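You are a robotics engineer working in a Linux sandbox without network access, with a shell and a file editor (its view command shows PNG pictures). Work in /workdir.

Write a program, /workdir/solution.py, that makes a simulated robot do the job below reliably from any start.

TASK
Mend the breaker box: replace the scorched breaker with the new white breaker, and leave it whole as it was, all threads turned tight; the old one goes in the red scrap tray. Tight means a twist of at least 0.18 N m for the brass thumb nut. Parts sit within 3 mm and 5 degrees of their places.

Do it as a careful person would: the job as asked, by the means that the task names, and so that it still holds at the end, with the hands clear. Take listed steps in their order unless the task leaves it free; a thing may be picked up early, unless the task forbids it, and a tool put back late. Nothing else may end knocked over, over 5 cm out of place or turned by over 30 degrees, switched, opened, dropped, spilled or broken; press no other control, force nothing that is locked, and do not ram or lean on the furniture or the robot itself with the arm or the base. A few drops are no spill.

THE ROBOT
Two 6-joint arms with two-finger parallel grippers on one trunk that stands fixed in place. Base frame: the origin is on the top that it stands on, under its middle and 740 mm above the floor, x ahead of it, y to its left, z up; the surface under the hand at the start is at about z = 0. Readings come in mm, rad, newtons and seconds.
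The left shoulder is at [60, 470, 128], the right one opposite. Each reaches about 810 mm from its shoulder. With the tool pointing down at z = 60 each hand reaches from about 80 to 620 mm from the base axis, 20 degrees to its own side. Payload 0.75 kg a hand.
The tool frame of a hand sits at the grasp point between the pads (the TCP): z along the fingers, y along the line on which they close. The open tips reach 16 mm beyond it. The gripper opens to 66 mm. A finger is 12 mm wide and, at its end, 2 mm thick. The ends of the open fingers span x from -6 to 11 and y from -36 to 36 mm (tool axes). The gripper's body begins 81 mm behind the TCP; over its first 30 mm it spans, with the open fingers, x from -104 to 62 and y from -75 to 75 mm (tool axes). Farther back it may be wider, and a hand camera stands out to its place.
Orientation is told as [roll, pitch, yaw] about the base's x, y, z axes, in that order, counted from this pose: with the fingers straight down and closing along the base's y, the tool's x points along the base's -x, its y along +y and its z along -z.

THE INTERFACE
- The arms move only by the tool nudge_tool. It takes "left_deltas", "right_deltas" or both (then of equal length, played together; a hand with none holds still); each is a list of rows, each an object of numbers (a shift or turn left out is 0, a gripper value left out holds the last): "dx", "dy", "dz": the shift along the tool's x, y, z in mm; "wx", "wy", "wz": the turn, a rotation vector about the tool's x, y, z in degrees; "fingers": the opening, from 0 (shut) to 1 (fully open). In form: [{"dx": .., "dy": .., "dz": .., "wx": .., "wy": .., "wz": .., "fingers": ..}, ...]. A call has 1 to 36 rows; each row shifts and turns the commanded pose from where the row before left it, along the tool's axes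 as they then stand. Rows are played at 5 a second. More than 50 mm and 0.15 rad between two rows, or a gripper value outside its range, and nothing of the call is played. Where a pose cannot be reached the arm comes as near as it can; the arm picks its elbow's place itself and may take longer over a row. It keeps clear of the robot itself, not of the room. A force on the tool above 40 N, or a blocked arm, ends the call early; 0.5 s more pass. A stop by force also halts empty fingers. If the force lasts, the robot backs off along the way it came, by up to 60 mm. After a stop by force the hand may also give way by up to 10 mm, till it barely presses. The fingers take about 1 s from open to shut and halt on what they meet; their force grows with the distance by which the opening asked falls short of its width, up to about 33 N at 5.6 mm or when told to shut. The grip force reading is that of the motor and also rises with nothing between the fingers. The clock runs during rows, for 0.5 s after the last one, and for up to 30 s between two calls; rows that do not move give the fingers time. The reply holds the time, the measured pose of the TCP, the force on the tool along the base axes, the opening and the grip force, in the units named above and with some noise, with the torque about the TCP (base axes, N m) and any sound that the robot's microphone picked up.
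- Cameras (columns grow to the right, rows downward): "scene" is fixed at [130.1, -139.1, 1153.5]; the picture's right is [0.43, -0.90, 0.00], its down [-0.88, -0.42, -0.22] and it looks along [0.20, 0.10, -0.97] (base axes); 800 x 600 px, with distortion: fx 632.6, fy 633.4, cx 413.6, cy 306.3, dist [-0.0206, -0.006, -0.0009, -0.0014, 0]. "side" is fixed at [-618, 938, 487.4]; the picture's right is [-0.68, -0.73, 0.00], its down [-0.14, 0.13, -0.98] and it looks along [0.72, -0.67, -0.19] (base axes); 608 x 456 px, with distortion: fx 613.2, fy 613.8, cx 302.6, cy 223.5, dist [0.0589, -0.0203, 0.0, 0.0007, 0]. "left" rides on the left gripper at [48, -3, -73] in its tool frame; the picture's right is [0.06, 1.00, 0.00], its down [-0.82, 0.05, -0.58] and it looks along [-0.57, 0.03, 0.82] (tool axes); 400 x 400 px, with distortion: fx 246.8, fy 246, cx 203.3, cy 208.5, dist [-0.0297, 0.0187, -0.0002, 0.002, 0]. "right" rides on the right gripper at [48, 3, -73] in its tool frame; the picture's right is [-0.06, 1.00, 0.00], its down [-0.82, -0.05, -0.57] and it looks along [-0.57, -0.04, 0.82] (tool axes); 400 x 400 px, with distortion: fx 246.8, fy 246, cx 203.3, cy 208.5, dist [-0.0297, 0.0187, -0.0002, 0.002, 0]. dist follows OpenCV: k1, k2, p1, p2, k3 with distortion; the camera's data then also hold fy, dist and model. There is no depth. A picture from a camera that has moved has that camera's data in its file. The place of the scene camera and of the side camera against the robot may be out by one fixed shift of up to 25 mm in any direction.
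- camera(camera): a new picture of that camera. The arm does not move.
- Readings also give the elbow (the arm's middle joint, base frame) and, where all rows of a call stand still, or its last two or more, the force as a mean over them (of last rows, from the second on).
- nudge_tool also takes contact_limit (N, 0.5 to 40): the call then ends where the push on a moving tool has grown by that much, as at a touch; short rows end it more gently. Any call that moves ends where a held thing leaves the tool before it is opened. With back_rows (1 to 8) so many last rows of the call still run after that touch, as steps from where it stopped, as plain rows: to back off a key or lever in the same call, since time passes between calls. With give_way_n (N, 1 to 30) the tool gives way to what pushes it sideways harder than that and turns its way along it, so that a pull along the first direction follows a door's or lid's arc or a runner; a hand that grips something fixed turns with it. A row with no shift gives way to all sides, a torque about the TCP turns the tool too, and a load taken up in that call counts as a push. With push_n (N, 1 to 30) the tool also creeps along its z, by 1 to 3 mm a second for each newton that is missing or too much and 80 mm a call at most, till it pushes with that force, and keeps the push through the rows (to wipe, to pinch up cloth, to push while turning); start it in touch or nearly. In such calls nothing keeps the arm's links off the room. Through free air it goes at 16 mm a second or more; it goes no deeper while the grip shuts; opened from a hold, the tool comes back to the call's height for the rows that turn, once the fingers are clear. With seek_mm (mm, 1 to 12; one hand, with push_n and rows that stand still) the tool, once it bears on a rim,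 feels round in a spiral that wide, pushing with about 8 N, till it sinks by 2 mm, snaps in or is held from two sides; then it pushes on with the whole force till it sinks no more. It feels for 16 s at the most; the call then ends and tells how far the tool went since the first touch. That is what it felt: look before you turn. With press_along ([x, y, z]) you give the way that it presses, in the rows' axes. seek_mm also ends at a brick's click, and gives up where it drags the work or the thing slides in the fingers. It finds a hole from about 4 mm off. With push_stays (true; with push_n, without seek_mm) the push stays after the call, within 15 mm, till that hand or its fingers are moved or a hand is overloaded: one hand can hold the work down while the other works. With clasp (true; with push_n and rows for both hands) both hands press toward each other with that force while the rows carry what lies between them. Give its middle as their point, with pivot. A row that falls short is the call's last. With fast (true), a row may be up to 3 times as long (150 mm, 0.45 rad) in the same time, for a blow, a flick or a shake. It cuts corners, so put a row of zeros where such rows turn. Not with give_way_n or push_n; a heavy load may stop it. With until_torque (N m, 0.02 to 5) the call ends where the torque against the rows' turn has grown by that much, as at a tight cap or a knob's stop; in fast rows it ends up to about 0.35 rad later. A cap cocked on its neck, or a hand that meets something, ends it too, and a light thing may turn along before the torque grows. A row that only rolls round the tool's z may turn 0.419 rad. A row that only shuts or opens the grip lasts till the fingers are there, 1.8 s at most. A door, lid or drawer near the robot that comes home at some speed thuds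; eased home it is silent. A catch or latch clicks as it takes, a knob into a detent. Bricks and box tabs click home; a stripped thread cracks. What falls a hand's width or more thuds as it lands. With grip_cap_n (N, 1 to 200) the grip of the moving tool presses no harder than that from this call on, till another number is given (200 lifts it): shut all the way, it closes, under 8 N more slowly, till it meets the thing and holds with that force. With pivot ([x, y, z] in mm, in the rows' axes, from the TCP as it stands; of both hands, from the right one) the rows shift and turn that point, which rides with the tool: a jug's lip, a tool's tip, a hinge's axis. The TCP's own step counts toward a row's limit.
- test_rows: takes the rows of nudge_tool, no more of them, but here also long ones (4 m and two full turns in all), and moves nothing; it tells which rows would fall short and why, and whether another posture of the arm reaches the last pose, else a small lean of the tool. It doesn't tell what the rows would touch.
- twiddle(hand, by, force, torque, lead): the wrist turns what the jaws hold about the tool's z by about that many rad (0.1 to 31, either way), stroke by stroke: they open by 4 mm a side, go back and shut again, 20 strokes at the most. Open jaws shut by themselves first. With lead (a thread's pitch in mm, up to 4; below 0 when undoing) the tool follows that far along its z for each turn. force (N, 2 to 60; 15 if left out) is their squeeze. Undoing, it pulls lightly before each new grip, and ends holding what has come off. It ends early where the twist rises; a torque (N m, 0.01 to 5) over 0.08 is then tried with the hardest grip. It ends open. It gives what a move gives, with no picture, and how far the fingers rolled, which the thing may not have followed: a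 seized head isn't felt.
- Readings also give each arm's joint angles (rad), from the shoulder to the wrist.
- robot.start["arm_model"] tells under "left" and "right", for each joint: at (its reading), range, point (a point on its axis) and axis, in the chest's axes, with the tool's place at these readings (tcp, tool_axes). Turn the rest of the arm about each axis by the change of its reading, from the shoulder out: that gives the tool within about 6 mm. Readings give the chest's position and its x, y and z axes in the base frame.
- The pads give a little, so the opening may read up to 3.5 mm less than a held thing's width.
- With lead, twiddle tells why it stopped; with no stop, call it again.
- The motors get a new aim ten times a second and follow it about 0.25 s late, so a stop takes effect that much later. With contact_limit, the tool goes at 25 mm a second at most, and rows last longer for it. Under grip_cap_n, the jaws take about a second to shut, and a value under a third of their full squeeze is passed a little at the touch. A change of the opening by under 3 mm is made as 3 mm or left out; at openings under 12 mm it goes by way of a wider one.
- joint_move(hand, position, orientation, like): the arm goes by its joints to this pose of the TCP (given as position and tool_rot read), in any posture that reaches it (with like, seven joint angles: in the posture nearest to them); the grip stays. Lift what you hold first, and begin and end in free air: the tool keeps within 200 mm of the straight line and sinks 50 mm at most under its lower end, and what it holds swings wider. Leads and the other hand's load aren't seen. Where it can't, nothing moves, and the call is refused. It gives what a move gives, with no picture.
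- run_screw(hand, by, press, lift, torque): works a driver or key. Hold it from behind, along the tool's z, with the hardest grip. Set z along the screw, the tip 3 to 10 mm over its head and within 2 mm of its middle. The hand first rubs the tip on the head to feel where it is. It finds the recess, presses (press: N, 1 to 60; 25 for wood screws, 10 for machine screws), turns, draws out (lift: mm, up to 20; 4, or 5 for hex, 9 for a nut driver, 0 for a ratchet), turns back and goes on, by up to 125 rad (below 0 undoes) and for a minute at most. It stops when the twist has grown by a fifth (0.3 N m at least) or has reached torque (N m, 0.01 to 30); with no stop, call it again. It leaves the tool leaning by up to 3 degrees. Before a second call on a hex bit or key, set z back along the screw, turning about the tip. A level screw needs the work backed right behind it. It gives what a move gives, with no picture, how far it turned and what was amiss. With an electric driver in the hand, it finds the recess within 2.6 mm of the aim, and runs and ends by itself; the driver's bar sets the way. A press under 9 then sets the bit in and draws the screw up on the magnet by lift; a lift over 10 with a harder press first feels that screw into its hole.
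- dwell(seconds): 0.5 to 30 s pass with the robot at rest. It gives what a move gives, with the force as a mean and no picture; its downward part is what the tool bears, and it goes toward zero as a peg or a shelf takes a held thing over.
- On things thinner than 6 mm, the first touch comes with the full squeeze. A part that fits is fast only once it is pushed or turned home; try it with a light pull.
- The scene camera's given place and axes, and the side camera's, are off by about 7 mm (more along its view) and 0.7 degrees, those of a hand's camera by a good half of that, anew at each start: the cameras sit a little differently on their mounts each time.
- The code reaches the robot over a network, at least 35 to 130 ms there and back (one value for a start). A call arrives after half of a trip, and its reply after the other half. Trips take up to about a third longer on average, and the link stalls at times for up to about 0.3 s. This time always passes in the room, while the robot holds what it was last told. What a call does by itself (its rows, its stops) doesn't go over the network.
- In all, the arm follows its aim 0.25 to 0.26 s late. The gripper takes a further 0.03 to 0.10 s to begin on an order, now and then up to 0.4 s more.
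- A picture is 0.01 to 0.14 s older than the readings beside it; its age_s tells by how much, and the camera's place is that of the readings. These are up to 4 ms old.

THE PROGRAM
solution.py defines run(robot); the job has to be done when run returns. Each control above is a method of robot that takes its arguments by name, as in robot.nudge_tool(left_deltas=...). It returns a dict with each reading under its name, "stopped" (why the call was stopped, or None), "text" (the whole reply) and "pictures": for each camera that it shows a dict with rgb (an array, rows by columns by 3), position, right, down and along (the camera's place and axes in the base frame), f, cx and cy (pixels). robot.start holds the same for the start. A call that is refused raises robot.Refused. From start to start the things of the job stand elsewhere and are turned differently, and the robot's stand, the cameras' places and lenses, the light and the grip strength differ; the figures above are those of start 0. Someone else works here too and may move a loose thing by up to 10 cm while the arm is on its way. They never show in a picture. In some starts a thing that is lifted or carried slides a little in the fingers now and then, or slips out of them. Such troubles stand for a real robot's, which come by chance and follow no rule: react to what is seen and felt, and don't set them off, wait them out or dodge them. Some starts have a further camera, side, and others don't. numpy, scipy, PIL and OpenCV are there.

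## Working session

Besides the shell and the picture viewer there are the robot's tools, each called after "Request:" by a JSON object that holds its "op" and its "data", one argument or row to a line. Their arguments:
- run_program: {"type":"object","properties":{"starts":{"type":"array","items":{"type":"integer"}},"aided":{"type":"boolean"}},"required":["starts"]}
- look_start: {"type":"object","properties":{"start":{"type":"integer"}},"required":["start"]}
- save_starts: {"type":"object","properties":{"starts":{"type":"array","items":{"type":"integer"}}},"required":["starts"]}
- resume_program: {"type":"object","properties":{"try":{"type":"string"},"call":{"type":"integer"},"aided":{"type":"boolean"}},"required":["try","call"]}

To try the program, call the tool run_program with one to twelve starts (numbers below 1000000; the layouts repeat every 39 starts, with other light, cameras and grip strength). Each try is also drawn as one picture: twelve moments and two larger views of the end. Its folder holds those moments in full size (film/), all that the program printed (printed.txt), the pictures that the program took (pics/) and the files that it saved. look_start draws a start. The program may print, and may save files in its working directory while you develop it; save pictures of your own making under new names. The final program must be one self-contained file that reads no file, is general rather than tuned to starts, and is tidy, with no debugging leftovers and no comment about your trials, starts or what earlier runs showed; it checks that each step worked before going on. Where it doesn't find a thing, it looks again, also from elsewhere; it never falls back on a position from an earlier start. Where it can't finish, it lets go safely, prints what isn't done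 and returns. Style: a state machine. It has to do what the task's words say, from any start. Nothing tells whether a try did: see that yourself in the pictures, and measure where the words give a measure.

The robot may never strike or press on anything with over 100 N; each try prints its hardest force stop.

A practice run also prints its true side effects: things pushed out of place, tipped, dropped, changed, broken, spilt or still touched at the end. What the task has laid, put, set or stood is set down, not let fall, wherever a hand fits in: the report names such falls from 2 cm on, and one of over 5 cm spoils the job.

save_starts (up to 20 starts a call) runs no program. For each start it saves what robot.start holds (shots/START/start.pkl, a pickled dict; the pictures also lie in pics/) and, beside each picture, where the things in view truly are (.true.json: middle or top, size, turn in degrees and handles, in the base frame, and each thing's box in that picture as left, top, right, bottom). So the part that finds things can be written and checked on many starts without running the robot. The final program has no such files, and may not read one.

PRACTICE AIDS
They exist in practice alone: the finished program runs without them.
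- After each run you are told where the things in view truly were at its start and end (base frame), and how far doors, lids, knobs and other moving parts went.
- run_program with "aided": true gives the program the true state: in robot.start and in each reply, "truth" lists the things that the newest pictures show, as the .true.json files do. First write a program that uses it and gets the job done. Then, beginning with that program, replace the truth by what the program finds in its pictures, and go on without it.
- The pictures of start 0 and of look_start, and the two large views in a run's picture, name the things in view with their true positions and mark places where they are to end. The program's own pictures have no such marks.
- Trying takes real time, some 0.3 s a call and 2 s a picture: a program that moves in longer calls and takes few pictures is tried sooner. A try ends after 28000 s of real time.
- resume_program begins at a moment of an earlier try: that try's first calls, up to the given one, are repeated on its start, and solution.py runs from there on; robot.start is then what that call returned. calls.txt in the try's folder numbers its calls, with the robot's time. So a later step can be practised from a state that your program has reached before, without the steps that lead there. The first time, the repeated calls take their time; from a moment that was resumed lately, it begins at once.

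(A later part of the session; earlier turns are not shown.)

```bash
cd /workdir; cat dev/parts.py; cat dev/xl.py
```

```text
# --------------------------------------------------------------------------
# The things, in mm.  Box frame: origin on the table under the middle of the
# case, x toward the busbar, y along the row of breakers.
# --------------------------------------------------------------------------
GREY, WHITE, CREAM, SLATE = (195, 195, 195), (215, 215, 215), (215, 210, 175), (130, 130, 135)
RED, GREEN, BLUE, BLACK = (200, 55, 55), (55, 125, 60), (45, 80, 160), (50, 50, 50)
BROWN, WOOD, REDWOOD, BEAM = (95, 70, 45), (95, 55, 30), (135, 75, 50), (205, 170, 120)
BRASS, BORE, STEEL, ORANGE, SCRAP_RED = (190, 143, 50), (85, 65, 25), (165, 165, 165), (190, 90, 34), (150, 47, 42)
BOARD_TOP, BOARD_FRONT, TRAY_FLOOR = 12.0, -125.0, 4.0
THREAD_LENGTH = 6.0                                    # of a nut, at 1 mm a turn
PADS, TIPS = np.array([[3, 0, 10.5], [3.5, 0, 16]])    # the middle of the pads and of the fingertips in the tool frame


def breaker(body, mark):
    blocks = [(-40, 40, -17.5, 17.5, 0, 43.8, body), (-22.3, 22.3, -17.5, 17.5, 43.8, 66.2, body),
              (-11.8, -4.1, -15, 15, 66.2, 72.6, mark)]
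    stripe = [] if mark == BLACK else [(16.1, 19.9, -16.2, 16.2, 66.2, 66.3, mark)]
    holes_and_screws = [(x, y, 2.6, 43.8, 43.9, paint) for x, paint in ((31.2, BLACK), (-31.2, WHITE)) for y in (-9, 9)]
    return Solid(blocks + stripe, holes_and_screws)


COVER = Solid([(-72, -24, -102, 102, 27, 30, GREY), (24, 72, -102, 102, 27, 30, GREY),
               (-24, 24, 55.5, 102, 27, 30, GREY), (-24, 24, -102, -55.5, 27, 30, GREY),
               (-72, -70.5, -102, 102, 0, 27, GREY), (70.5, 72, -102, 102, 0, 27, GREY),
               (-70.5, 70.5, 100.5, 102, 0, 27, GREY), (-70.5, 70.5, -102, -100.5, 0, 27, GREY),
               (24.4, 50.4, -59.2, 59.2, 30, 45.2, GREY), (-54.3, -45.4, -24.2, 24.2, 30, 48, GREY)])
NUT = Solid(drums=[(0, 0, 12.5, 3.4, 15.9, BRASS), (0, 0, 7.4, 0, 3.4, BRASS), (0, 0, 2.9, -0.05, 15.95, BORE)])
BUSBAR = Solid([(-5.8, 6.8, -53, 53, 7.9, 12.9, ORANGE), (-1, 6.2, -19.7, 19.7, 12.9, 27.3, ORANGE)],
               [(0, y, 1.2, 0, 7.9, ORANGE) for y in (-45, -27, -9, 9, 27, 45)],
               sharp=lambda x, y, z: z > 8 or abs(x) > 2 or abs(y) > 50, creases=False)
CASE = Solid([(61.5, 69.8, -99.7, 99.7, 12, 41.6, REDWOOD), (-69.8, -61.5, -99.7, 99.7, 12, 41.6, REDWOOD),
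              (-61.5, 61.5, 91.2, 99.7, 12, 41.6, REDWOOD), (-61.5, 61.5, -99.7, -91.2, 12, 41.6, REDWOOD),
              (-61.5, 61.5, -91.2, 91.2, 12, 19, WOOD),
              (-61, 61, 71.1, 91, 19, 68.6, BEAM), (-61, 61, -91, -71.1, 19, 68.6, BEAM)],
             [(0, y, 2.1, 68.6, 90, STEEL) for y in (-81, 81)])
TRAY = Solid([(-60, 60, -60, 60, 0, TRAY_FLOOR, SCRAP_RED)]
             + [(x, x + 2, -60, 60, 0, 33, SCRAP_RED) for x in (-60, 58)]
             + [(-60, 60, y, y + 2, 0, 33, SCRAP_RED) for y in (-60, 58)]
             + [(x, x + 5, -65, 65, 33, 34.5, SCRAP_RED) for x in (-65, 60)]
             + [(-65, 65, y, y + 5, 33, 34.5, SCRAP_RED) for y in (-65, 60)],
             sharp=lambda x, y, z: z > 34 and max(abs(x), abs(y)) > 64 and min(abs(x), abs(y)) < 52)
BOARD = Solid([(BOARD_FRONT, 205, -400, 400, 0, BOARD_TOP, TEAL)])
CLEATS = Solid([(-81, 81, -26, 26, 12, 22, BEAM), (-26, 26, -111, 111, 12, 22, BEAM)])
BEYOND_BOARD = Solid([(192 + 30 * k, 420, -600, 600, 0, 38 + 42 * k, BLACK) for k in range(5)]
                     + [(-125, 420, 408, 600, 0, 90, BLACK)])
ROBOT_FEET = Solid(drums=[(0, 0, 52, 0, 60, BLACK), (0, 0, 30, 0, 900, BLACK)]
                   + [(20, y, 110, 0, 200, BLACK) for y in (-470, 470)])

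Grip = collections.namedtuple("Grip", "pose width lean fitting")     # pose: the tool's, in the frame of the part


def grips_at(point, yaws, width, most_lean, fitting=True):
    """Ways to take a part with the pads at a point; the fitting ones serve to put it into the box."""
    leans = np.arange(-most_lean, most_lean + 1, 4)
    return [Grip(hand_pose(*point, yaw) @ turned(y=lean) @ pose(-PADS), width, lean, fitting and abs(lean) <= 12)
            for yaw in yaws for lean in leans]


class Thing:
    """Something to be found.  Its lyings are the ways it can rest, the proper one first."""

    def __init__(self, name, solid, colours, lyings=((0, 0),), period=360):
        self.name, self.solid, self.colours, self.period = name, solid, colours, period
        self.is_nut = solid is NUT
        self.corners = np.vstack(solid.hulls)
        low, high = self.corners.min(0), self.corners.max(0)
        self.middle, self.size = (low + high) / 2, high - low
        self.shell = lattice(*(np.linspace(a, b, int((b - a) / 9) + 2) for a, b in zip(low, high)))
        self.lyings = [self.rested(turned(*each)) for each in lyings]
        self.place = None                              # its pose while it lies about
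        self.seat = None                               # its pose in the box frame while it is in the box
        self.last_seen = None                          # its pose when it was lost
        self.done = False

    @property
    def lost(self):
        return self.place is None and self.seat is None

    def lose(self, T):
        self.last_seen, self.place, self.seat, self.done = T, None, None, False

    def rested(self, T):
        """T, shifted to rest on the origin."""
        return pose(-np.r_[apply(T, self.middle)[:2], apply(T, self.corners)[:, 2].min()]) @ T


class Part(Thing):
    """A part of the box.

    home: its place in the box frame; yaw, lean: those of the hand which takes it from there; entry: the height over
    its home at which it meets the other parts; parking: where it had best wait; catch: if it snaps in, the point on its
    top at which to press it.
    """

    def __init__(self, name, solid, colours, lyings, grips, home, yaw, entry, parking, lean=0, catch=None):
        super().__init__(name, solid, colours, lyings)
        self.grips, self.yaw, self.lean = grips, yaw, lean
        self.entry, self.parking, self.catch = entry, np.r_[parking, 0], catch
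        self.home = self.seat = pose(home)
        self.astray = False                            # it has toppled, or it lies in the way
        self.loosened = False
        self.misses = 0                                # tries at putting it in since it was taken up

    @property
    def height(self):
        """How far over its home it sits."""
        return self.seat[2, 3] - self.home[2, 3]

    def seat_at(self, T):
        """How it sits if it is seen at this pose in the box frame; None if that is not at its home."""
        off = inv(self.home) @ T
        yaw, height = 0.0 if self.is_nut else yaw_of(off), off[2, 3]
        most_turn, most_height = (10, 11) if self.is_nut else (5, 3)
        if math.hypot(*off[:2, 3]) > 2.5 or max(tilt_of(off), abs(yaw)) > most_turn or abs(height) > most_height:
            return None
        return self.home @ flat(*off[:3, 3], yaw) if self.solid is COVER else raised(self.home, height)

    def best_lying(self, grasp):
        """The most upright way in which a hand that holds the part so can set it down."""
        held = [hand_pose(0, 0, 0, 0) @ turned(y=lean) @ grasp for lean in range(-52, 53, 2)]
        for lying in self.lyings:
            up = lying[2, :3]
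            ups = [unit(T[2, :3] * (1, 1, 0)) if self.is_nut and abs(up[2]) < 0.5 else up for T in held]
            misses = [np.cross(T[:3, :3] @ each, (0, 0, 1)) if T[2, :3] @ each > 0.97 else None for T, each in zip(held, ups)]
            for size, index in sorted((np.linalg.norm(miss), k) for k, miss in enumerate(misses) if miss is not None):
                T = self.rested(pose(axes=turn(misses[index] * min(1, 0.07 / (size + 1e-9)))) @ held[index])
                if apply(T @ inv(grasp), HAND_BODY)[:, 2].min() > 0:
                    return T
        return self.rested(held[len(held) // 2])


def make_nut(side, sign):
    yaws = range(0, 360, 30)
    grips = grips_at((0, 0, 10), yaws, 24.5, 12) + [grip for z in (5.5, 11.5) for grip in grips_at((0, 0, z), yaws, 24.5, 180, False)]
    return Part(side + " thumb nut", NUT, (BRASS, WHITE), ((0, 0), (0, 90), (0, 180)), grips,
                home=(0, 81 * sign, 73), yaw=-90 * sign, entry=17, parking=(0, 150 * sign))


def make_breaker(name, body, mark, y=0):
    grips = grips_at((0, 0, 54.5), (90, -90), 44.5, 60)
    grips += [grip for x in (-22, 22) for grip in grips_at((x, 0, 25), (0, 180), 35.0, 180, False)]
    return Part(name, breaker(body, mark), (body,), ((0, 0), (90, 0), (-90, 0), (0, 90), (0, -90)), grips,
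                home=(0, y, 20), yaw=90, entry=72.6, parking=(0, -200), catch=(8, 0, 66.2))


def make_cover():
    return Part("cover", COVER, (GREY,), ((0, 0),), grips_at((-49.85, 0, 40), (90, -90), 9.0, 12),
                home=(0, 0, 43), yaw=90, entry=23, parking=(-213, -145))


def make_busbar():
    grips = grips_at((3, 0, 23), (0,), 39.0, 64) + grips_at((3, 0, 23), (180,), 39.0, 64, False)
    return Part("busbar", BUSBAR, (ORANGE,), ((0, 0), (0, 90), (0, -110)), grips,
                home=(31.2, 0, 56), yaw=0, entry=8, parking=(BOARD_FRONT, 40), lean=-8, catch=(2.6, 0, 27.3))


class Relief:
    """The heights of things over the table, spread sideways by a margin."""
    CELL, CORNER, SHAPE = 2.0, np.array([-200.0, -720.0]), (480, 720)

    def __init__(self, placed, margin=0.0):
        self.heights = np.zeros(self.SHAPE, np.float32)
        for hull in sorted(Group(placed).hulls, key=lambda hull: hull[:, 2].max()):
            cv2.fillConvexPoly(self.heights, cv2.convexHull(self.cells(hull)[:, ::-1].copy()), float(hull[:, 2].max()))
        width = 2 * round(margin / self.CELL) + 1
        self.heights = cv2.dilate(self.heights, cv2.getStructuringElement(cv2.MORPH_ELLIPSE, (width, width)))

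    def cells(self, points):
        return np.round((points[:, :2] - self.CORNER) / self.CELL).astype(np.int32)

    def at(self, points):
        return self.heights[tuple(np.clip(self.cells(points), 0, np.subtract(self.SHAPE, 1)).T)]

    def is_level(self, points, margin):
        """Whether the ground under these points and round them is bare and of one height."""
        heights = self.at((points[:, None] + lattice(*[(-margin, 0, margin)] * 2, (0,))).reshape(-1, 3))
        return heights.min() == heights.max() <= BOARD_TOP

    def room(self, points):
        """How far these points could go down."""
        return (points[:, 2] - self.at(points)).min()


class Bench:
    """What is known of the things on the table."""
    AREA = ((30, 535), (-500, 500))                    # where things are looked for
    LYING_DOUBT = spread((10, 10, 4), (5, 5, 8))

    def __init__(self):
        self.nuts = [make_nut("left", 1), make_nut("right", -1)]
        self.cover, self.busbar = make_cover(), make_busbar()
        self.old, self.new = make_breaker("scorched breaker", BROWN, BLACK), make_breaker("new breaker", WHITE, BLUE)
        self.neighbours = [make_breaker("main switch", SLATE, RED, 36), make_breaker("lighting breaker", CREAM, GREEN, -36)]
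        self.parts = [*self.nuts, self.cover, self.busbar, self.old, self.new, *self.neighbours]
        self.new.seat = None
        for part in self.neighbours:
            part.done = True
        self.tray = Thing("scrap tray", TRAY, (SCRAP_RED,), period=90)
        self.case = Thing("breaker box", self.assembly(), (GREY,))
        self.case.lyings = [raised(pose(), -BOARD_TOP)]
        self.strangers = []                            # (solid, pose) of unknown things that were felt in the way

    @property
    def box(self):
        return self.case.place

    def pose_of(self, thing):
        return thing.place if thing.seat is None else self.box @ thing.seat

    def due(self):
        """The part that the job asks for next, or None."""
        if self.old.seat is not None:
            return next(part for part in self.parts if part.seat is not None)
        order = (self.old, *self.neighbours, self.new, self.busbar, self.cover, *self.nuts[::-1])
        return next((part for part in order if not part.done), None)

    def open_catches(self):
        """How many catches are yet to be shut, once the scorched breaker is out."""
        return sum(not part.done for part in (self.busbar, self.new, *self.neighbours))

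    def note(self, thing, T):
        """Take down where a thing is: at its home, in the tray, or lying about."""
        if thing is self.tray:
            thing.place = flat(*T[:2, 3], Relief([(BOARD, self.box)]).at(T[None, :3, 3])[0], yaw_of(T))
        else:
            thing.seat = thing.seat_at(inv(self.box) @ T)
            thing.place, thing.done = (T, False) if thing.seat is None else (None, thing.done)
            resting = apply(T, thing.corners)[:, 2].min()
            thing.astray = thing.seat is None and (tilt_of(T) > 25 or resting > BOARD_TOP + 14)
        if self.old.place is not None and self.tray.place is not None:
            inside = apply(inv(self.tray.place) @ self.old.place, self.old.corners)
            self.old.done = np.abs(inside[:, :2]).max() < 66 and inside[:, 2].min() < TRAY_FLOOR + 10
            self.old.astray &= not self.old.done

    def assembly(self, without=None):
        return Group([(CASE, pose())] + [(p.solid, p.seat) for p in self.parts if p.seat is not None and p is not without])

    def loose(self, without=None):
        return [(t.solid, t.place) for t in (self.tray, *self.parts) if t.place is not None and t is not without]

    def scene(self, without=None):
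        """All that is known to be in sight, as (solid, pose)."""
        if self.box is None:
            return [(BOARD, pose((320, 0, 0)))]
        return [(BOARD, self.box), (self.assembly(without), self.box)] + self.loose(without)

    def relief(self, margin=0.0, without=None):
        fixed = [] if self.box is None else [(CLEATS, self.box), (BEYOND_BOARD, self.box), (ROBOT_FEET, pose())]
        return Relief(self.scene(without) + fixed + self.strangers, margin)

    def free_spots(self, wish):
        """Points on the table or the board, each with turns to try, the nearest to a wish first."""
        points = lattice(range(60, 501, 10), range(-400, 401, 10), (0,))
        points[:, 2] = self.relief().at(points)
        points, turns = points[points[:, 2] <= BOARD_TOP], np.arange(-180, 180, 30)
        cost = np.linalg.norm(points - wish, axis=1)[:, None] + np.abs(turns)
        return ((points[k // len(turns)], turns[k % len(turns)]) for k in cost.argsort(None))

    def patches(self, view, thing, others):
        """Pixels at which a patch of the thing's colour and size shows that is no known thing, the likeliest first."""
        known, found = Group(others), []
        level = BOARD_TOP + thing.size[2] / 2
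        scale = view.focal[0] / (view.eye[2] - level) * 0.85
        blur = max(1.5, 0.22 * thing.size.max() * scale)
        for rank, colour in enumerate(thing.colours):
            alike = [hull for hull, paint in zip(known.hulls, known.colours) if tinted(chroma(paint), colour, 0.05)]
            mask = view.shows(colour) & (view.free > 0) & ~view.shadow(alike, 2 + round(3 * scale))
            mask = cv2.morphologyEx(mask.astype(np.float32), cv2.MORPH_OPEN, np.ones((2 + round(2 * scale),) * 2))
            density = cv2.GaussianBlur(mask, (0, 0), blur) - 0.7 * cv2.GaussianBlur(mask, (0, 0), 2.5 * blur)
            peaks = (density == cv2.dilate(density, np.ones((int(2 * blur) + 3,) * 2))) & (density > 0.04)
            for row, column in np.argwhere(peaks):
                ray = view.rays((column, row))[0]
                x, y, _ = view.eye + ray * (level - view.eye[2]) / min(ray[2], -1e-3)
                if self.AREA[0][0] < x < self.AREA[0][1] and self.AREA[1][0] < y < self.AREA[1][1]:
                    found.append((rank - density[row, column], (column, row)))
        return [pixel for _, pixel in sorted(found)]

    @staticmethod
    def support(view, pixel, height, relief):
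        """The point that bears a thing whose middle, so high above it, is seen at this pixel."""
        ray = view.rays(pixel)[0]
        points = view.eye + ray * ((np.arange(100, -1, -1.0) + height - view.eye[2]) / ray[2])[:, None] - (0, 0, height)
        return points[np.argmax(points[:, 2] <= relief.at(points) + 0.01)]

    def detect_fallen(self, view, thing, others, relief):
        """The best fit of a part that has sunk straight down from where it was lost, onto what is below."""
        last, middle = thing.last_seen, apply(thing.last_seen, thing.middle)
        guesses = [swung(last, middle, np.radians(each)) for each in lattice(*[range(-30, 31, 15)] * 2, (-12, 0, 12))]
        guesses = [raised(T, -relief.room(apply(T, thing.solid.points))) for T in guesses]
        pivot = pose(apply(guesses[len(guesses) // 2], thing.middle))
        return align(view, thing.solid, guesses, self.LYING_DOUBT, 30, others, pivot, slack=8, keep=4)

    def detect(self, view, thing):
        """The best fit of a thing anywhere in a view, lying in any of its ways."""
        others, relief = self.scene(thing), self.relief(without=thing)
        best, reach = Fit(None, 0.0, 0), 10 + 0.42 * thing.size.max()
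        if thing in self.parts and thing.last_seen is not None:
            home = self.box @ thing.home
            at_home = track(view, thing.solid, home, spread((1, 1, 4), 1.5), 4, others, drops=(0, -6))
            if at_home.share > 0.65 and at_home.count > 40 and apart(home, thing.last_seen)[0] < 150:
                return at_home
            best = self.detect_fallen(view, thing, others, relief)
        for pixel in self.patches(view, thing, others)[:3]:
            if merit(best) > 0.6:
                break
            for lying in thing.lyings:
                point = self.support(view, pixel, apply(lying, thing.middle)[2], relief)
                round_one = thing.is_nut and abs(lying[2, 2]) > 0.9
                guesses = [flat(*point, yaw) @ lying for yaw in range(0, 1 if round_one else thing.period, 12)]
                found = align(view, thing.solid, guesses, self.LYING_DOUBT, reach, others, flat(*point), slack=6, keep=3)
                best = max(best, found, key=merit)
        return best


# dev: experiment layer (logging, checkpoints)
import pickle,builtins,base64,time,traceback
_dbg=open('dbg.txt','w')
def dbg(*a,**k): builtins.print(*a,file=_dbg,flush=True)
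def print(*a):
    dbg('##',*a)
    if not str(a[0]).startswith('Trouble'): builtins.print(*[str(x)[:300] for x in a],'[troubles %d]'%JOB.troubles)
np.set_printoptions(precision=1,suppress=True,linewidth=200)
def tw(T): v=to_twist(T); return np.r_[v[:3],np.degrees(v[3:])]
def extra(rep): return {k:v for k,v in rep.items() if v is not None and not k.startswith(('left_','right_','chest','right joints','left joints','text','pictures','truth','hardest','stops so','time_s'))}
class Rec:
    def __init__(s, robot): s._r=robot; s.start=robot.start; s.Refused=robot.Refused; s.log=[dict(name='start',kw={},rep=robot.start)]; s.base=0
    def __getattr__(s, n):
        f=getattr(s._r,n)
        def g(**kw):
            rep=f(**kw); s.log.append(dict(name=n,kw=kw,rep=rep))
            e=extra(rep) if n!='camera' else None
            if e: dbg('   !',s.n,str(e)[:200])
            return rep
        return g
    @property
    def n(s): return s.base+len(s.log)-1
JOB=None
def things(j): return [*j.bench.parts,j.bench.tray,j.bench.case]
def sname(solid):
    if JOB is None: return '?'
    return next((t.name for t in things(JOB) if t.solid is solid),'box')
TRUE={'cover':'grey breaker cover','busbar':'orange busbar','scorched breaker':'scorched breaker','new breaker':'new white breaker','left thumb nut':'brass thumb nut','right thumb nut':'brass thumb nut','scrap tray':'red scrap tray','main switch':'grey main switch','lighting breaker':'cream lighting breaker'}
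def truth(name):
    for l in JOB.robot.log[::-1][:12]:
        t=[x for x in l['rep'].get('truth',[]) if x['name']==TRUE.get(name)]
        if t: return [(x['centre'],x['yaw'],x['tilt']) for x in t]
ATTR=('place','seat','last_seen','astray','done','loosened','misses')
def snapshot(j):
    th={t.name:{k:getattr(t,k) for k in ATTR if hasattr(t,k)} for t in things(j)}
    hs={s:{**{k:v for k,v in H.__dict__.items() if k not in('robot','arm','reply')},'load':H.load and H.load.name,'grip':H.grip and tuple(H.grip)} for s,H in j.hands.items()}
    d={k:v for k,v in j.__dict__.items() if k not in('robot','hands','bench','hand','part')}
    return pickle.dumps((th,hs,d,j.hand.side,j.part and j.part.name))
def restore(j,blob):
    th,hs,d,side,part=pickle.loads(blob); by={t.name:t for t in things(j)}
    for n,a in th.items(): by[n].__dict__.update(a)
    for s,H in j.hands.items():
        H.__dict__.update(hs[s]); H.load=by.get(H.load); H.grip=H.grip and Grip(*H.grip); H.reply=j.robot.start
    j.__dict__.update(d); j.hand=j.hands[side]; j.part=by.get(part)
_track=track
def track(view,solid,T,doubt,reach,others=(),pivot=None,*a,**k):
    t0=time.process_time(); f=_track(view,solid,T,doubt,reach,others,pivot,*a,**k); P=T if pivot is None else pivot
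    if f.count or sname(solid)!='box': dbg('   %d %s %.2f %d'%(JOB.robot.n,sname(solid),f.share,f.count),tw(inv(P)@f.pose@inv(T)@P),'%.1fs'%(time.process_time()-t0))
    return f
_detect=Bench.detect
def _d(self,view,thing,*a):
    t0=time.process_time(); f=_detect(self,view,thing,*a)
    dbg('   %d detect %s %.2f %d'%(JOB.robot.n,thing.name,f.share,f.count),None if f.pose is None else (apply(f.pose,thing.middle),round(yaw_of(f.pose)),round(tilt_of(f.pose))),truth(thing.name) or '','%.1fs'%(time.process_time()-t0)); return f
Bench.detect=_d
_hl=Hand.look
def _l(self):
    v=_hl(self); self.robot.log[-1]['snap']=snapshot(JOB); return v
Hand.look=_l
_settle=Hand.settle
def _s(self,goal,*a,**k):
    n=self.robot.n; _settle(self,goal,*a,**k)
    if self.robot.n-n>5: dbg('   settle',self.robot.n-n,self.miss(goal,a[3] if len(a)>3 else (0,0,0))*[1,1,1,57.3,57.3,57.3])
Hand.settle=_s
_pd=Hand.push
def _p(self,force,*a,**k):
    z=self.pose[:3,3]; _pd(self,force,*a,**k); dbg('   push',force,k or '','d',self.pose[:3,3]-z,'F',self.force,'at',self.load and tw(inv(JOB.bench.box@self.load.home)@self.pose@self.grasp))
Hand.push=_p
_sink=Job.sink
def _k(self):
    n=self.robot.n; o=lambda:tw(inv(self.bench.box@self.hand.load.home)@self.hand.pose@self.hand.grasp); a=o(); ok=_sink(self); dbg('   sink',ok,self.robot.n-n,a,o(),self.hand.force); return ok
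Job.sink=_k
_pg=Job.plan_grip
def _g(self,part):
    t0=time.process_time(); h,g,o=_pg(self,part); dbg('   grip',h.side,'lean',g.lean,g.fitting,'open',o,'tilt %.0f yaw %.0f'%(hand_tilt(self.bench.pose_of(part)@g.pose),hand_yaw(self.bench.pose_of(part)@g.pose)),'%.1fs'%(time.process_time()-t0)); return h,g,o
Job.plan_grip=_g
_ps=Job.plan_spot
def _q(self,part):
    t0=time.process_time(); T=_ps(self,part); dbg('   spot',T[:3,3],'tilt %.0f hand %.0f'%(tilt_of(T),hand_tilt(T@inv(self.hand.grasp))),'%.1fs'%(time.process_time()-t0)); return T
Job.plan_spot=_q
_st=Job.stroke
def _t(self,nut,*a,**k):
    _st(self,nut,*a,**k); dbg('   stroke',a,'wrist %.0f h %.1f tq %.2f w %.1f'%(self.hand.wrist,nut.height,self.hand.twist,self.hand.width))
Job.stroke=_t
_tu=Job.turn_until
def _u(self,*a):
    n=len(self.robot.log); h=self.part.height; ok=_tu(self,*a); dbg('   turn h %.1f'%h,ok,' '.join('%d'%round(100*l['rep'][self.hand.side+'_wrist_torque'][2]) for l in self.robot.log[n:])); return ok
Job.turn_until=_u
_tl=track_lean
def track_lean(view,solid,T,*a):
    t0=time.process_time(); f=_tl(view,solid,T,*a); dbg('   %d busbar %.2f %d'%(JOB.robot.n,f.share,f.count),tw(inv(T)@f.pose),'tilt %.0f'%tilt_of(f.pose),'%.1fs'%(time.process_time()-t0)); return f
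def run(robot):
    global JOB
    robot=Rec(robot); state='choose'
    if RESUME:
        state,robot.base,blob,model=pickle.loads(base64.b64decode(RESUME)); state=THEN or state; robot.start={**model,**robot.start}
    job=JOB=Job(robot); model={k:v for k,v in robot.start.items() if k not in('pictures','truth','text')}
    if RESUME: restore(job,blob)
    marks=[]; state=getattr(job,state)
    try:
        while state:
            nm=state.__name__
            if nm!='choose':
                marks.append((nm+':'+(job.part.name.split()[0] if job.part else ''),robot.n,snapshot(job),model)); dbg('==',marks[-1][0],robot.n,'t',job.hand.reply['time_s'],'shift',job.hand.shift,np.degrees(turn_vector(job.hand.tilt)))
            if nm==STOP: break
            state=job.step(state)
            if nm not in('choose','take') and job.part and truth(job.part.name): dbg('   true',truth(job.part.name))
    except Exception as e:
        print('EXC',[(f.name,f.lineno) for f in traceback.extract_tb(e.__traceback__)][-5:],repr(e))
    finally:
        dbg('cpu',time.process_time()); marks.append(('end',robot.n,snapshot(job),model)); pickle.dump(marks,open('marks.pkl','wb')); pickle.dump(robot.log,open('log.pkl','wb'))
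STOP=None
```

```bash
cd /workdir; cat dev/vis.py; cat dev/dv.py dev/lg.py dev/sub.py
```

```text
# --------------------------------------------------------------------------
# Seeing: colours tell where a thing may be, its edges tell how it lies.
# --------------------------------------------------------------------------
TEAL, TABLE = (75, 110, 113), (186, 169, 145)          # the board and the table top


class Solid:
    """A rigid thing of blocks (x0, x1, y0, y1, z0, z1, colour) and upright drums (x, y, r, z0, z1, colour).

    If only some of its edges are sharp in a picture, sharp(x, y, z) tells their points.  Its creases may not show at all.
    """

    def __init__(self, blocks=(), drums=(), sharp=None, creases=True):
        self.drums = list(drums)
        self.low = np.array([block[0:6:2] for block in blocks], float).reshape(-1, 3)
        self.high = np.array([block[1:6:2] for block in blocks], float).reshape(-1, 3)
        self.colours = np.array([piece[-1] for piece in (*blocks, *drums)], float)
        self.hulls, points, tangents = [], [], []
        for low, high in zip(self.low, self.high):
            self.hulls.append(lattice(*zip(low, high)))
            for axis, length in enumerate(high - low):
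                count = int(length / min(3.0, 1.0 + length / 12)) if length > 2.5 else 0
                for corner in ((0, 0), (0, 1), (1, 0), (1, 1)):
                    edge = np.tile(np.where(np.insert(corner, axis, 0), high, low), (count, 1))
                    edge[:, axis] += length * (np.arange(count) + 0.5) / max(count, 1)
                    points.append(edge)
                    tangents.append(np.tile(np.eye(3)[axis], (count, 1)))
        for x, y, radius, z0, z1, _ in drums:
            angle = np.linspace(0, 2 * math.pi, 48 if radius > 5.5 else 12, endpoint=False)
            for z in (z0, z1):
                points.append(np.c_[x + radius * np.cos(angle), y + radius * np.sin(angle), np.full(len(angle), z)])
                tangents.append(np.c_[-np.sin(angle), np.cos(angle), np.zeros(len(angle))])
            self.hulls.append(np.vstack(points[-2:]))
        self.points, self.tangents = np.vstack(points), np.vstack(tangents)
        if sharp is not None:
            kept = [sharp(*point) for point in self.points]
            self.points, self.tangents = self.points[kept], self.tangents[kept]
        self.creases = np.full(len(self.points), creases)

    def cast(self, eye, rays):
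        """For each ray: its parameter at the first hit (inf for none), and the colour and the normal there."""
        rays = np.where(np.abs(rays) < 1e-9, 1e-9, rays)
        one, other = (self.low - eye) / rays[:, None], (self.high - eye) / rays[:, None]
        enter, leave = np.minimum(one, other), np.maximum(one, other).min(2)
        normals, enter = [-np.eye(3)[enter.argmax(2)] * np.sign(rays)[:, None]], enter.max(2)
        hits = [np.where((enter < leave) & (enter > 0), enter, np.inf)]
        for x, y, radius, z0, z1, _ in self.drums:
            offset = eye[:2] - (x, y)
            a, b = (rays[:, :2] ** 2).sum(1), rays[:, :2] @ offset
            square = b * b - a * (offset @ offset - radius ** 2)
            root = np.sqrt(np.maximum(square, 0))
            one, other = (z0 - eye[2]) / rays[:, 2], (z1 - eye[2]) / rays[:, 2]
            cap, wall = np.minimum(one, other), (-b - root) / a
            enter, leave = np.maximum(cap, wall), np.minimum(np.maximum(one, other), (-b + root) / a)
            hits.append(np.where((square > 0) & (enter < leave) & (enter > 0), enter, np.inf)[:, None])
            outward = np.c_[unit(offset + wall[:, None] * rays[:, :2]), np.zeros(len(rays))]
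            normals.append(np.where((cap > wall)[:, None], -np.sign(rays) * (0, 0, 1), outward)[:, None])
        hits = np.hstack(hits)
        row, first = np.arange(len(rays)), hits.argmin(1)
        return hits[row, first], self.colours[first], np.hstack(normals)[row, first]


class Group:
    """Several (solid, pose) that act as one solid."""

    def __init__(self, placed):
        self.placed = list(placed)

    def points(self):
        return np.vstack([apply(T, solid.points) for solid, T in self.placed])

    def tangents(self):
        return np.vstack([solid.tangents @ T[:3, :3].T for solid, T in self.placed])

    def creases(self):
        return np.concatenate([solid.creases for solid, _ in self.placed])

    def hulls(self):
        return [apply(T, hull) for solid, T in self.placed for hull in solid.hulls]

    def colours(self):
        return [colour for solid, _ in self.placed for colour in solid.colours]

    def cast(self, eye, rays):
        near, colour, normal = np.full(len(rays), np.inf), np.zeros((len(rays), 3)), np.zeros((len(rays), 3))
        for solid, T in self.placed:
            hit, paint, facing = solid.cast(apply(inv(T), eye), rays @ T[:3, :3])
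            nearer = hit < near
            near[nearer], colour[nearer], normal[nearer] = hit[nearer], paint[nearer], facing[nearer] @ T[:3, :3].T
        return near, colour, normal


def chroma(rgb):
    rgb = np.asarray(rgb, np.float32) + 8
    return np.log(rgb[..., 0::2] / rgb[..., 1:2])


def tinted(tints, colour, slack=0.0):
    """Which of these chromas pass for a colour; strong colours vary more."""
    wanted = chroma(colour)
    return np.linalg.norm(tints - wanted, axis=-1) < 0.075 + 0.3 * np.linalg.norm(wanted, axis=-1) + slack


class View:
    """One picture with the pose of its camera; free marks the pixels that the hand does not hide."""

    def __init__(self, picture, camera=None):
        self.smooth = cv2.GaussianBlur(picture["rgb"].astype(np.float32), (0, 0), 0.6)
        self.focal = np.array([picture["f"], picture.get("fy", picture["f"])])
        self.centre = np.array([picture["cx"], picture["cy"]])
        self.dist = np.array(picture.get("dist", np.zeros(5)), float)
        axes = Rotation.from_matrix(np.array([picture[k] for k in ("right", "down", "along")]).T).as_matrix()
        self.camera = pose(picture["position"], axes) if camera is None else camera
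        self.free = np.zeros(self.smooth.shape[:2], np.uint8)
        self.free[4:-4, 4:-4] = 1

    @property
    def eye(self):
        return self.camera[:3, 3]

    def project(self, points):
        local = apply(inv(self.camera), points)
        x, y = np.clip(local[:, :2] / np.maximum(local[:, 2:], 1.0), -2, 2).T
        k1, k2, p1, p2 = self.dist[:4]
        square = x * x + y * y
        gain = 1 + k1 * square + k2 * square ** 2
        bent = np.c_[x * gain + 2 * p1 * x * y + p2 * (square + 2 * x * x),
                     y * gain + 2 * p2 * x * y + p1 * (square + 2 * y * y)]
        return np.where(local[:, 2:] > 5, bent * self.focal + self.centre, -1000.0)

    def rays(self, pixels):
        matrix = np.array([[self.focal[0], 0, self.centre[0]], [0, self.focal[1], self.centre[1]], [0, 0, 1]])
        plane = cv2.undistortPoints(np.asarray(pixels, float).reshape(-1, 1, 2), matrix, self.dist).reshape(-1, 2)
        return np.c_[plane, np.ones(len(plane))] @ self.camera[:3, :3].T

    def pixels_per_mm(self, point):
        return self.focal[0] / np.linalg.norm(point - self.eye)

    def read(self, image, pixels):
        """The values of an image of the picture's size; 0 outside of it."""
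        column, row = np.round(pixels).astype(int).T
        inside = (column >= 0) & (row >= 0) & (column < image.shape[1]) & (row < image.shape[0])
        return image[row * inside, column * inside] * inside

    def shadow(self, hulls, margin=0):
        """The pixels that these convex hulls cover, and a margin round them."""
        covered = np.zeros_like(self.free)
        for hull in hulls:
            pixels = self.project(hull)
            pixels = pixels[pixels[:, 0] > -1000]
            if len(pixels) > 2:
                cv2.fillConvexPoly(covered, cv2.convexHull(np.round(pixels).astype(np.int32)), 1)
        return cv2.dilate(covered, np.ones((2 * margin + 1,) * 2, np.uint8)) > 0

    def balanced(self):
        """Chroma and brightness without the camera's cast and exposure, going by the board and the table."""
        tints, light = chroma(cv2.GaussianBlur(self.smooth, (0, 0), 0.8)), self.smooth.mean(2)
        usable = (self.free > 0) & (light > 40)
        counts = np.histogram2d(*tints[usable].T, bins=np.linspace(-0.81, 0.81, 82))[0]
        counts = np.sqrt(cv2.GaussianBlur(counts, (0, 0), 1.5))
        casts = lattice(range(-10, 11), range(-10, 11)).astype(int)
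        score = sum(weight * counts[tuple((casts + np.round(chroma(colour) / 0.02).astype(int) + 40).T)]
                    for colour, weight in ((TEAL, 1.0), (TABLE, 0.7), ((200, 200, 200), 0.4)))
        tints = tints - 0.02 * casts[(score * (1 - (casts ** 2).sum(1) / 500)).argmax()]
        gains = np.concatenate([light[usable & tinted(tints, colour)] / np.mean(colour) for colour in (TEAL, TABLE)])
        return tints, light / (np.percentile(gains, 65) if len(gains) else 1.0)

    def shows(self, colour, slack=0.0):
        tints, light = self.balanced
        return tinted(tints, colour, slack) & (light > np.mean(colour) * (0.62 if np.ptp(colour) < 20 else 0.3))

    def paint(self, colours):
        """How these colours of a model look in the view."""
        return colours

    def colours_at(self, pixels):
        pixels = pixels.astype(np.float32)
        return cv2.remap(self.smooth, pixels[..., 0], pixels[..., 1], cv2.INTER_LINEAR,
                         borderMode=cv2.BORDER_REPLICATE)

    def normals(self, points, tangents):
        pixels = self.project(points)
        along = unit(self.project(points + 0.1 * tangents) - pixels)
        return pixels, along[:, ::-1] * (1, -1)

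    def steps(self, pixels, normals, reach):
        """Across the edges: offsets along the normals, and the step in colour, in chroma and the brightness there."""
        offsets = np.arange(-reach - 2, reach + 2.01, 0.5)
        line = pixels[:, None] + offsets[:, None] * normals[:, None]
        along = (normals[:, ::-1] * (1, -1))[:, None]
        profile = sum(self.colours_at(line + k * along) for k in (-1.2, 0, 1.2)) / 3
        tints = chroma(profile)
        return offsets[3:-3], profile[:, 4:-2] - profile[:, 2:-4], tints[:, 6:] - tints[:, :-6], profile[:, 3:-3].mean(2)


class KeyedView(View):
    """A view in two tones: one colour where that shows, and the table's elsewhere."""

    def __init__(self, view, colour):
        self.__dict__.update(view.__dict__, colour=colour)
        self.smooth = cv2.GaussianBlur(np.where(view.shows(colour)[..., None], colour, TABLE).astype(np.float32), (0, 0), 1)

    def paint(self, colours):
        return np.where(tinted(chroma(colours), self.colour, 0.15)[..., None], self.colour, TABLE)


class Outline:
    """Those edge points of a solid that a view should show, with the colour step expected across each."""

    def __init__(self, view, solid, T, others=(), most=2500):
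        scene = Group([(solid, T), *others])
        points, tangents = apply(T, solid.points), solid.tangents @ T[:3, :3].T
        index = np.flatnonzero(view.read(view.free, view.project(points)))
        index = index[::len(index) // most + 1]
        rays = points[index] - view.eye
        index = index[scene.cast(view.eye, rays)[0] > 1 - 0.25 / np.linalg.norm(rays, axis=1)]
        rays = points[index] - view.eye
        distance = np.linalg.norm(rays, axis=1)
        across = np.cross(tangents[index], unit(rays))
        clear = np.linalg.norm(across, axis=1) > 0.3
        across = unit(across) * 1.3 * distance[:, None] / view.focal[0]
        near, colour, normal = map(np.array, zip(*(scene.cast(view.eye, rays + k * across) for k in (-1, 1))))
        colour[np.isinf(near)], normal[np.isinf(near)] = TABLE, (0, 0, 1)
        colour = view.paint(colour)
        step = colour[1] - colour[0]
        lit = np.diff(colour * (0.6 + 0.4 * np.maximum(normal[..., 2:], 0)), axis=0)[0]
        gap = np.ptp(np.minimum(near, 9), axis=0) * distance
        creased = ((normal[0] * normal[1]).sum(1) < 0.7) | (gap > 12)
        keep = clear & ((np.linalg.norm(step, axis=1) > 45) | (creased & solid.creases[index]))
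        index = index[keep]
        self.points, self.tangents = solid.points[index], solid.tangents[index]
        pixels, normals = view.normals(points[index], tangents[index])
        side = np.sign(((view.project(points[index] + across[keep]) - pixels) * normals).sum(1))
        self.sure = ((np.linalg.norm(lit, axis=1) > 60) & ((step * lit).sum(1) >= 0))[keep]
        self.step = unit(lit[keep]) * (side * self.sure)[:, None]
        self.tint = np.diff(chroma(colour), axis=0)[0][keep] * side[:, None]

    def place(self, view, T):
        return view.normals(apply(T, self.points), self.tangents @ T[:3, :3].T)

    def edges(self, view, T, reach):
        """Up to three picture edges near each point: pixels, normals, their offsets and their worth."""
        pixels, normals = self.place(view, T)
        offsets, steps, tints, brightness = view.steps(pixels, normals, reach)
        size = np.linalg.norm(steps, axis=2)
        agrees = (steps * self.step[:, None]).sum(2) / np.maximum(size, 1e-6)
        gain = np.where(self.sure[:, None], np.clip(0.6 + agrees, 0, 1), 0.8) / (brightness + 40)
        before, here, after = size[:, :-2], size[:, 1:-1], size[:, 2:]
        worth = np.clip((here * gain[:, 1:-1] - 0.02) / 0.08, 0, 1) * ((here >= before) & (here > after))
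        contrast = (self.tint ** 2).sum(1, keepdims=True)
        tinged = (tints[:, 1:-1] * self.tint[:, None]).sum(2) / np.maximum(contrast, 0.01)
        worth *= np.where(contrast > 0.3, np.clip(5 * tinged - 0.5, 0, 1), 1.0)
        best = np.argsort(-worth * (1 + here / 1000) * (1 - 0.3 * np.abs(offsets[1:-1]) / reach), axis=1)[:, :3]
        place = offsets[1:-1] + 0.25 * (before - after) / np.minimum(before - 2 * here + after, -1e-6)
        return pixels, normals, np.take_along_axis(place, best, 1), np.take_along_axis(worth, best, 1)


Fit = collections.namedtuple("Fit", "pose share count")   # count edge points were found, this share of those expected
PROBES = np.diag(spread(0.01, 0.005))


def merit(found):
    return found.share * found.count / (found.count + 25)


def fit(view, solid, T, doubt, others=(), pivot=None, reaches=(8, 5, 3, 2)):
    """Refine the pose T of a solid, which is right within doubt: a twist about the pivot, or about itself."""
    pivot = T if pivot is None else pivot
    carried, twist = inv(pivot) @ T, np.zeros(6)
    for reach in reaches:
        outline = Outline(view, solid, T, others)
        if len(outline.points) < 10:
            return Fit(T, 0.0, 0)
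        pixels, normals, offsets, worth = outline.edges(view, T, reach)

        def moved(v):
            return ((view.project(apply(pivot @ from_twist(v) @ carried, outline.points)) - pixels) * normals).sum(1)

        slope = np.stack([(moved(twist + probe) - moved(twist)) / probe.sum() for probe in PROBES], 1)
        for width in np.geomspace(0.6 * reach, max(0.2 * reach, 0.6), 5):
            misses = offsets - moved(twist)[:, None]
            weights = worth / (1 + (misses / width) ** 2) ** 2
            row, choice = np.arange(len(misses)), weights.argmax(1)
            miss, weight = misses[row, choice], weights[row, choice] / (1.5 * width) ** 2
            normal = slope.T @ (slope * weight[:, None]) + np.diag(doubt ** -2.0)
            twist = twist + np.linalg.solve(normal, slope.T @ (weight * miss) - twist / doubt ** 2)
        T = pivot @ from_twist(twist) @ carried
    found = (np.abs(miss) < 0.9) & (worth[row, choice] > 0.1)
    return Fit(T, found.mean(), int(found.sum()))


def search(view, solid, guesses, reach, others, slack):
    """Slide guessed poses, turned wrong by up to slack degrees, over the picture by up to reach mm.

    Gives (score, pose, middle of its outline, shift in pixels) for each, the best first.
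    """
    points = apply(guesses[0], solid.points)
    scale = view.pixels_per_mm(points.mean(0))
    coarse = np.clip(scale * np.linalg.norm(points.std(0)) * math.radians(slack) / 1.6, 1.0, 5.0)
    small = cv2.resize(cv2.GaussianBlur(view.smooth, (0, 0), coarse), None, fx=1 / coarse, fy=1 / coarse)
    free = cv2.resize(view.free.astype(np.float32), small.shape[1::-1], interpolation=cv2.INTER_AREA) > 0.99
    gain = (free / (small.mean(2) + 40))[..., None].astype(np.float32)
    span = int(min(reach * scale, 130) / coarse) + 1
    slopes = [np.pad(cv2.Sobel(small, cv2.CV_32F, *order) * gain / 8, ((span + 1,) * 2, (span + 1,) * 2, (0, 0)))
              for order in ((1, 0), (0, 1))]
    results = []
    for T in guesses:
        outline = Outline(view, solid, T, others, most=600)
        if len(outline.points) < 10:
            continue
        pixels, normals = outline.place(view, T)
        score = np.zeros((2 * span + 1,) * 2, np.float32)
        for pixel, normal, sure, wanted in zip(pixels, normals.astype(np.float32), outline.sure, outline.step):
            column, row = np.round((pixel + 0.5) / coarse + 0.5).astype(int)
            window = np.s_[row:row + 2 * span + 1, column:column + 2 * span + 1]
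            step = normal[0] * slopes[0][window] + normal[1] * slopes[1][window]
            score += np.clip(step @ wanted.astype(np.float32), -0.02, 0.05) if sure else 0.5 * np.minimum(np.abs(step).max(2), 0.05)
        shift = (np.array(np.unravel_index(score.argmax(), score.shape))[::-1] - span) * coarse
        results.append((score.max() / (len(pixels) + 20), T, apply(T, outline.points).mean(0), shift))
    return sorted(results, key=lambda result: -result[0])


def align(view, solid, guesses, doubt, reach, others=(), pivot=None, slack=3.0, keep=2):
    """The best fit that begins from any of the guesses, each slid to where it matches the picture."""
    best = Fit(guesses[0], 0.0, 0)
    for _, T, middle, shift in search(view, solid, guesses, reach, others, slack)[:keep]:
        about = T if pivot is None else pivot
        local, twist = apply(inv(about), [middle]), np.zeros(6)
        wanted = view.project([middle])[0] + shift
        for _ in range(3):
            at = np.array([view.project(apply(about @ from_twist(twist + v), local))[0] for v in (np.zeros(6), *PROBES)])
            slope = ((at[1:] - at[0]) / PROBES.sum(1)[:, None]).T * doubt
            twist = twist + doubt * np.linalg.lstsq(slope, wanted - at[0], rcond=None)[0]
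        T = about @ from_twist(twist) @ inv(about) @ T
        found = fit(view, solid, T, doubt, others, pivot, (12, 8, 5, 3, 2))
        best = max(best, fit(view, solid, found.pose, doubt, others, pivot, (4, 2)), key=merit)
    return best


def track(view, solid, T, doubt, reach, others=(), pivot=None, turns=((0, 0, 0),), drops=(0,), enough=0.7):
    """Fit a solid near T; if too small a share of it fits, also try it turned, dropped and slid by up to reach mm."""
    near = fit(view, solid, T, doubt, others, pivot)
    if near.share > enough:
        return near
    about = T if pivot is None else pivot
    guesses = [raised(about @ turned(*each) @ inv(about) @ T, -drop) for each in turns for drop in drops]
    far = align(view, solid, guesses, doubt, reach, others, pivot, keep=1 + len(drops))
    return far if merit(far) > merit(near) + 0.06 else near


def track_lean(view, solid, T, reach, others, leans=(), drops=(0,)):
    """Fit a slim thing of one colour; its edges look much alike at other leans about its y, so these must fit far better."""
    keyed, middle, doubt, fits = KeyedView(view, solid.colours[0]), pose(solid.points.mean(0)), spread(3, (2, 8, 3)), []
    for lean in (0, *leans):
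        about = T @ middle @ turned(y=lean)
        rough = align(keyed, solid, [raised(about @ inv(middle), -drop) for drop in drops], doubt, reach, others, about).pose
        fits.append(fit(view, solid, rough, doubt, others, rough @ middle, (3, 2)))
    best = max(fits, key=lambda found: found.share * (found.count > 30))
    return best if best.share > fits[0].share + 0.14 else fits[0]
# dev helpers
import sys,pickle,os,glob,time
for _f in ('head','geom','vis','hand','parts','job'): exec(open(f'/workdir/dev/{_f}.py').read())
np.set_printoptions(precision=1,suppress=True,linewidth=200)
def tw(T): v=to_twist(T); return np.r_[v[:3],np.degrees(v[3:])]
def rd(rep,side): return pose(rep[side+'_position'],Rotation.from_euler('xyz',rep[side+'_tool_rot']).as_matrix()@TOOL_DOWN)
def shots(path):
    log=pickle.load(open(path,'rb')); last=log[0]['rep']; out=[]
    for i,l in enumerate(log[1:],1):
        if l['name']=='camera':
            side=l['kw']['camera']
            out.append(dict(i=i,side=side,tag=l.get('tag'),pic=l['rep']['pictures'][side],rep=last,truth=l['rep'].get('truth')))
        elif 'left_position' in l['rep']: last=l['rep']
    return out
def handview(s,mount,T=None):
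    T=rd(s['rep'],s['side']) if T is None else T; v=View(s['pic'],T@mount); w=s['rep'][s['side']+'_grip_width']
    v.free[v.shadow([apply(T,(FINGER_HULL+(0,w/2,0))*(1,k,1)) for k in(-1,1)])]=0; return v
def draw(view,items,sc=2,rot=True,txt='',others=()):
    im=(255*(view.smooth[...,::-1]/255.)**.7).astype(np.uint8); im=cv2.resize(im,None,fx=sc,fy=sc,interpolation=cv2.INTER_CUBIC)
    for k,(solid,T) in enumerate(items):
        if T is None: continue
        o=Outline(view,solid,T,[x for j,x in enumerate(items) if j!=k and x[1] is not None]+list(others))
        if len(o.points)==0: continue
        px,n,off,w=o.edges(view,T,2); ok=((np.abs(off)<.9)&(w>.1)).any(1)
        for u,g in zip(px,ok): cv2.circle(im,tuple(int(round(((v+.5)*sc-.5)*16)) for v in u),16 if sc>1.3 else 10,(0,255,0) if g else (255,0,255),-1,cv2.LINE_AA,4)
    if rot and im.shape[0]==im.shape[1]: im=cv2.rotate(im,cv2.ROTATE_180)
    cv2.putText(im,txt,(4,16),0,.5,(0,255,255),1); return im
def mont(ims,cols,out='/workdir/tmp/a.png'):
    h=max(i.shape[0] for i in ims); w=max(i.shape[1] for i in ims)
    ims=[cv2.copyMakeBorder(i,0,h-i.shape[0],0,w-i.shape[1],0) for i in ims]
    while len(ims)%cols: ims.append(np.zeros_like(ims[0]))
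    cv2.imwrite(out,np.vstack([np.hstack(ims[i:i+cols]) for i in range(0,len(ims),cols)]))
ATTR=('place','seat','last_seen','astray','done','loosened','misses')
def things(j): return [*j.bench.parts,j.bench.tray,j.bench.case]
class _R: pass
_logs={}
def logof(run):
    if run not in _logs: _logs[run]=(pickle.load(open('/workdir/runs/%s/log.pkl'%run,'rb')),pickle.load(open('/workdir/runs/%s/marks.pkl'%run,'rb')))
    return _logs[run]
def revive(run,key):
    """job at a mark (name or name#k) or at the picture of call number key; gives job, view"""
    log,marks=logof(run); r=_R(); r.start={**marks[0][3],**log[0]['rep']}; j=Job(r); base=marks[0][1]
    if isinstance(key,str): nm,_,k=key.partition('#'); blob=[m for m in marks if m[0]==nm][int(k or 0)][2]
    else: blob=log[key-base]['snap']
    th,hs,d,side,part=pickle.loads(blob); by={t.name:t for t in things(j)}
    for n,a in th.items(): by[n].__dict__.update(a)
    for s,H in j.hands.items(): H.__dict__.update(hs[s]); H.load=by.get(H.load); H.grip=H.grip and Grip(*H.grip)
    j.__dict__.update(d); j.hand=j.hands[side]; j.part=by.get(part)
    if isinstance(key,str): return j,None
    r.camera=lambda camera: log[key-base]['rep']; return j,j.hand.look()
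def overlay(run,key,sc=1.5,fix=True):
    j,v=revive(run,key)
    if fix:
        try: v=j.look(wide=True)
        except Trouble: pass
    return draw(v,j.bench.scene()[1:]+j.hand.carried,sc,txt='%s %d'%(run,key))
def raw(run,key,sc=1.5):
    log,marks=logof(run); p=list(log[key-marks[0][1]]['rep']['pictures'].values())[0]
    return draw(View(p),[],sc,txt='%s %d'%(run,key))
import pickle,sys,numpy as np
np.set_printoptions(precision=1,suppress=True,linewidth=220)
log=pickle.load(open('/workdir/runs/%s/log.pkl'%sys.argv[1],'rb'))
for i in range(int(sys.argv[2]),min(int(sys.argv[3]),len(log))):
    l=log[i]; r=l['rep']
    if l['name']=='camera': print(i,'cam',l['kw']['camera']); continue
    if l['name']!='nudge_tool': print(i,l['name'],l['kw']); continue
    s='left' if 'left_deltas' in l['kw'] else 'right'; d=l['kw'][s+'_deltas']
    print(i,s[0],len(d),np.array([sum(x.get(k,0) for x in d) for k in('dx','dy','dz','wx','wy','wz')]),[round(x['fingers']*66) for x in d if 'fingers' in x] or '',{k:v for k,v in l['kw'].items() if 'deltas' not in k} or '','->',r[s+'_position'],np.degrees(r[s+'_tool_rot']),'F',r[s+'_contact_force'],'tz',r[s+'_wrist_torque'][2],'w',r[s+'_grip_width'],r['time_s'],r['stopped'] or '',
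      {k:v for k,v in r.items() if not k.startswith(("left joints","right joints","left_","right_",'chest','text','pictures','truth','stop','time','hardest'))} or '')
def sub(p,pairs):
    p='/workdir/dev/'+p; s=open(p).read()
    for a,b in pairs:
        assert s.count(a)==1,(p,a[:60],s.count(a)); s=s.replace(a,b)
    open(p,'w').write(s)
def redef(p,name,new,indent='    '):
    """replace the whole def of that name"""
    import re
    p='/workdir/dev/'+p; s=open(p).read()
    m=re.search(r'^%sdef %s\(.*?(?=^(?:%s(?:def |@|# ----)|\S))'%(indent,name,indent),s,re.S|re.M) if indent else re.search(r'^def %s\(.*?(?=^\S|\Z)(?<=\n)'%name,s[:],re.S|re.M)
    assert m,name
    old=m.group(0); tail=old[len(old.rstrip('\n')):]
    s=s[:m.start()]+(new.strip('\n')+tail if new else '')+s[m.end():]; open(p,'w').write(s)
```

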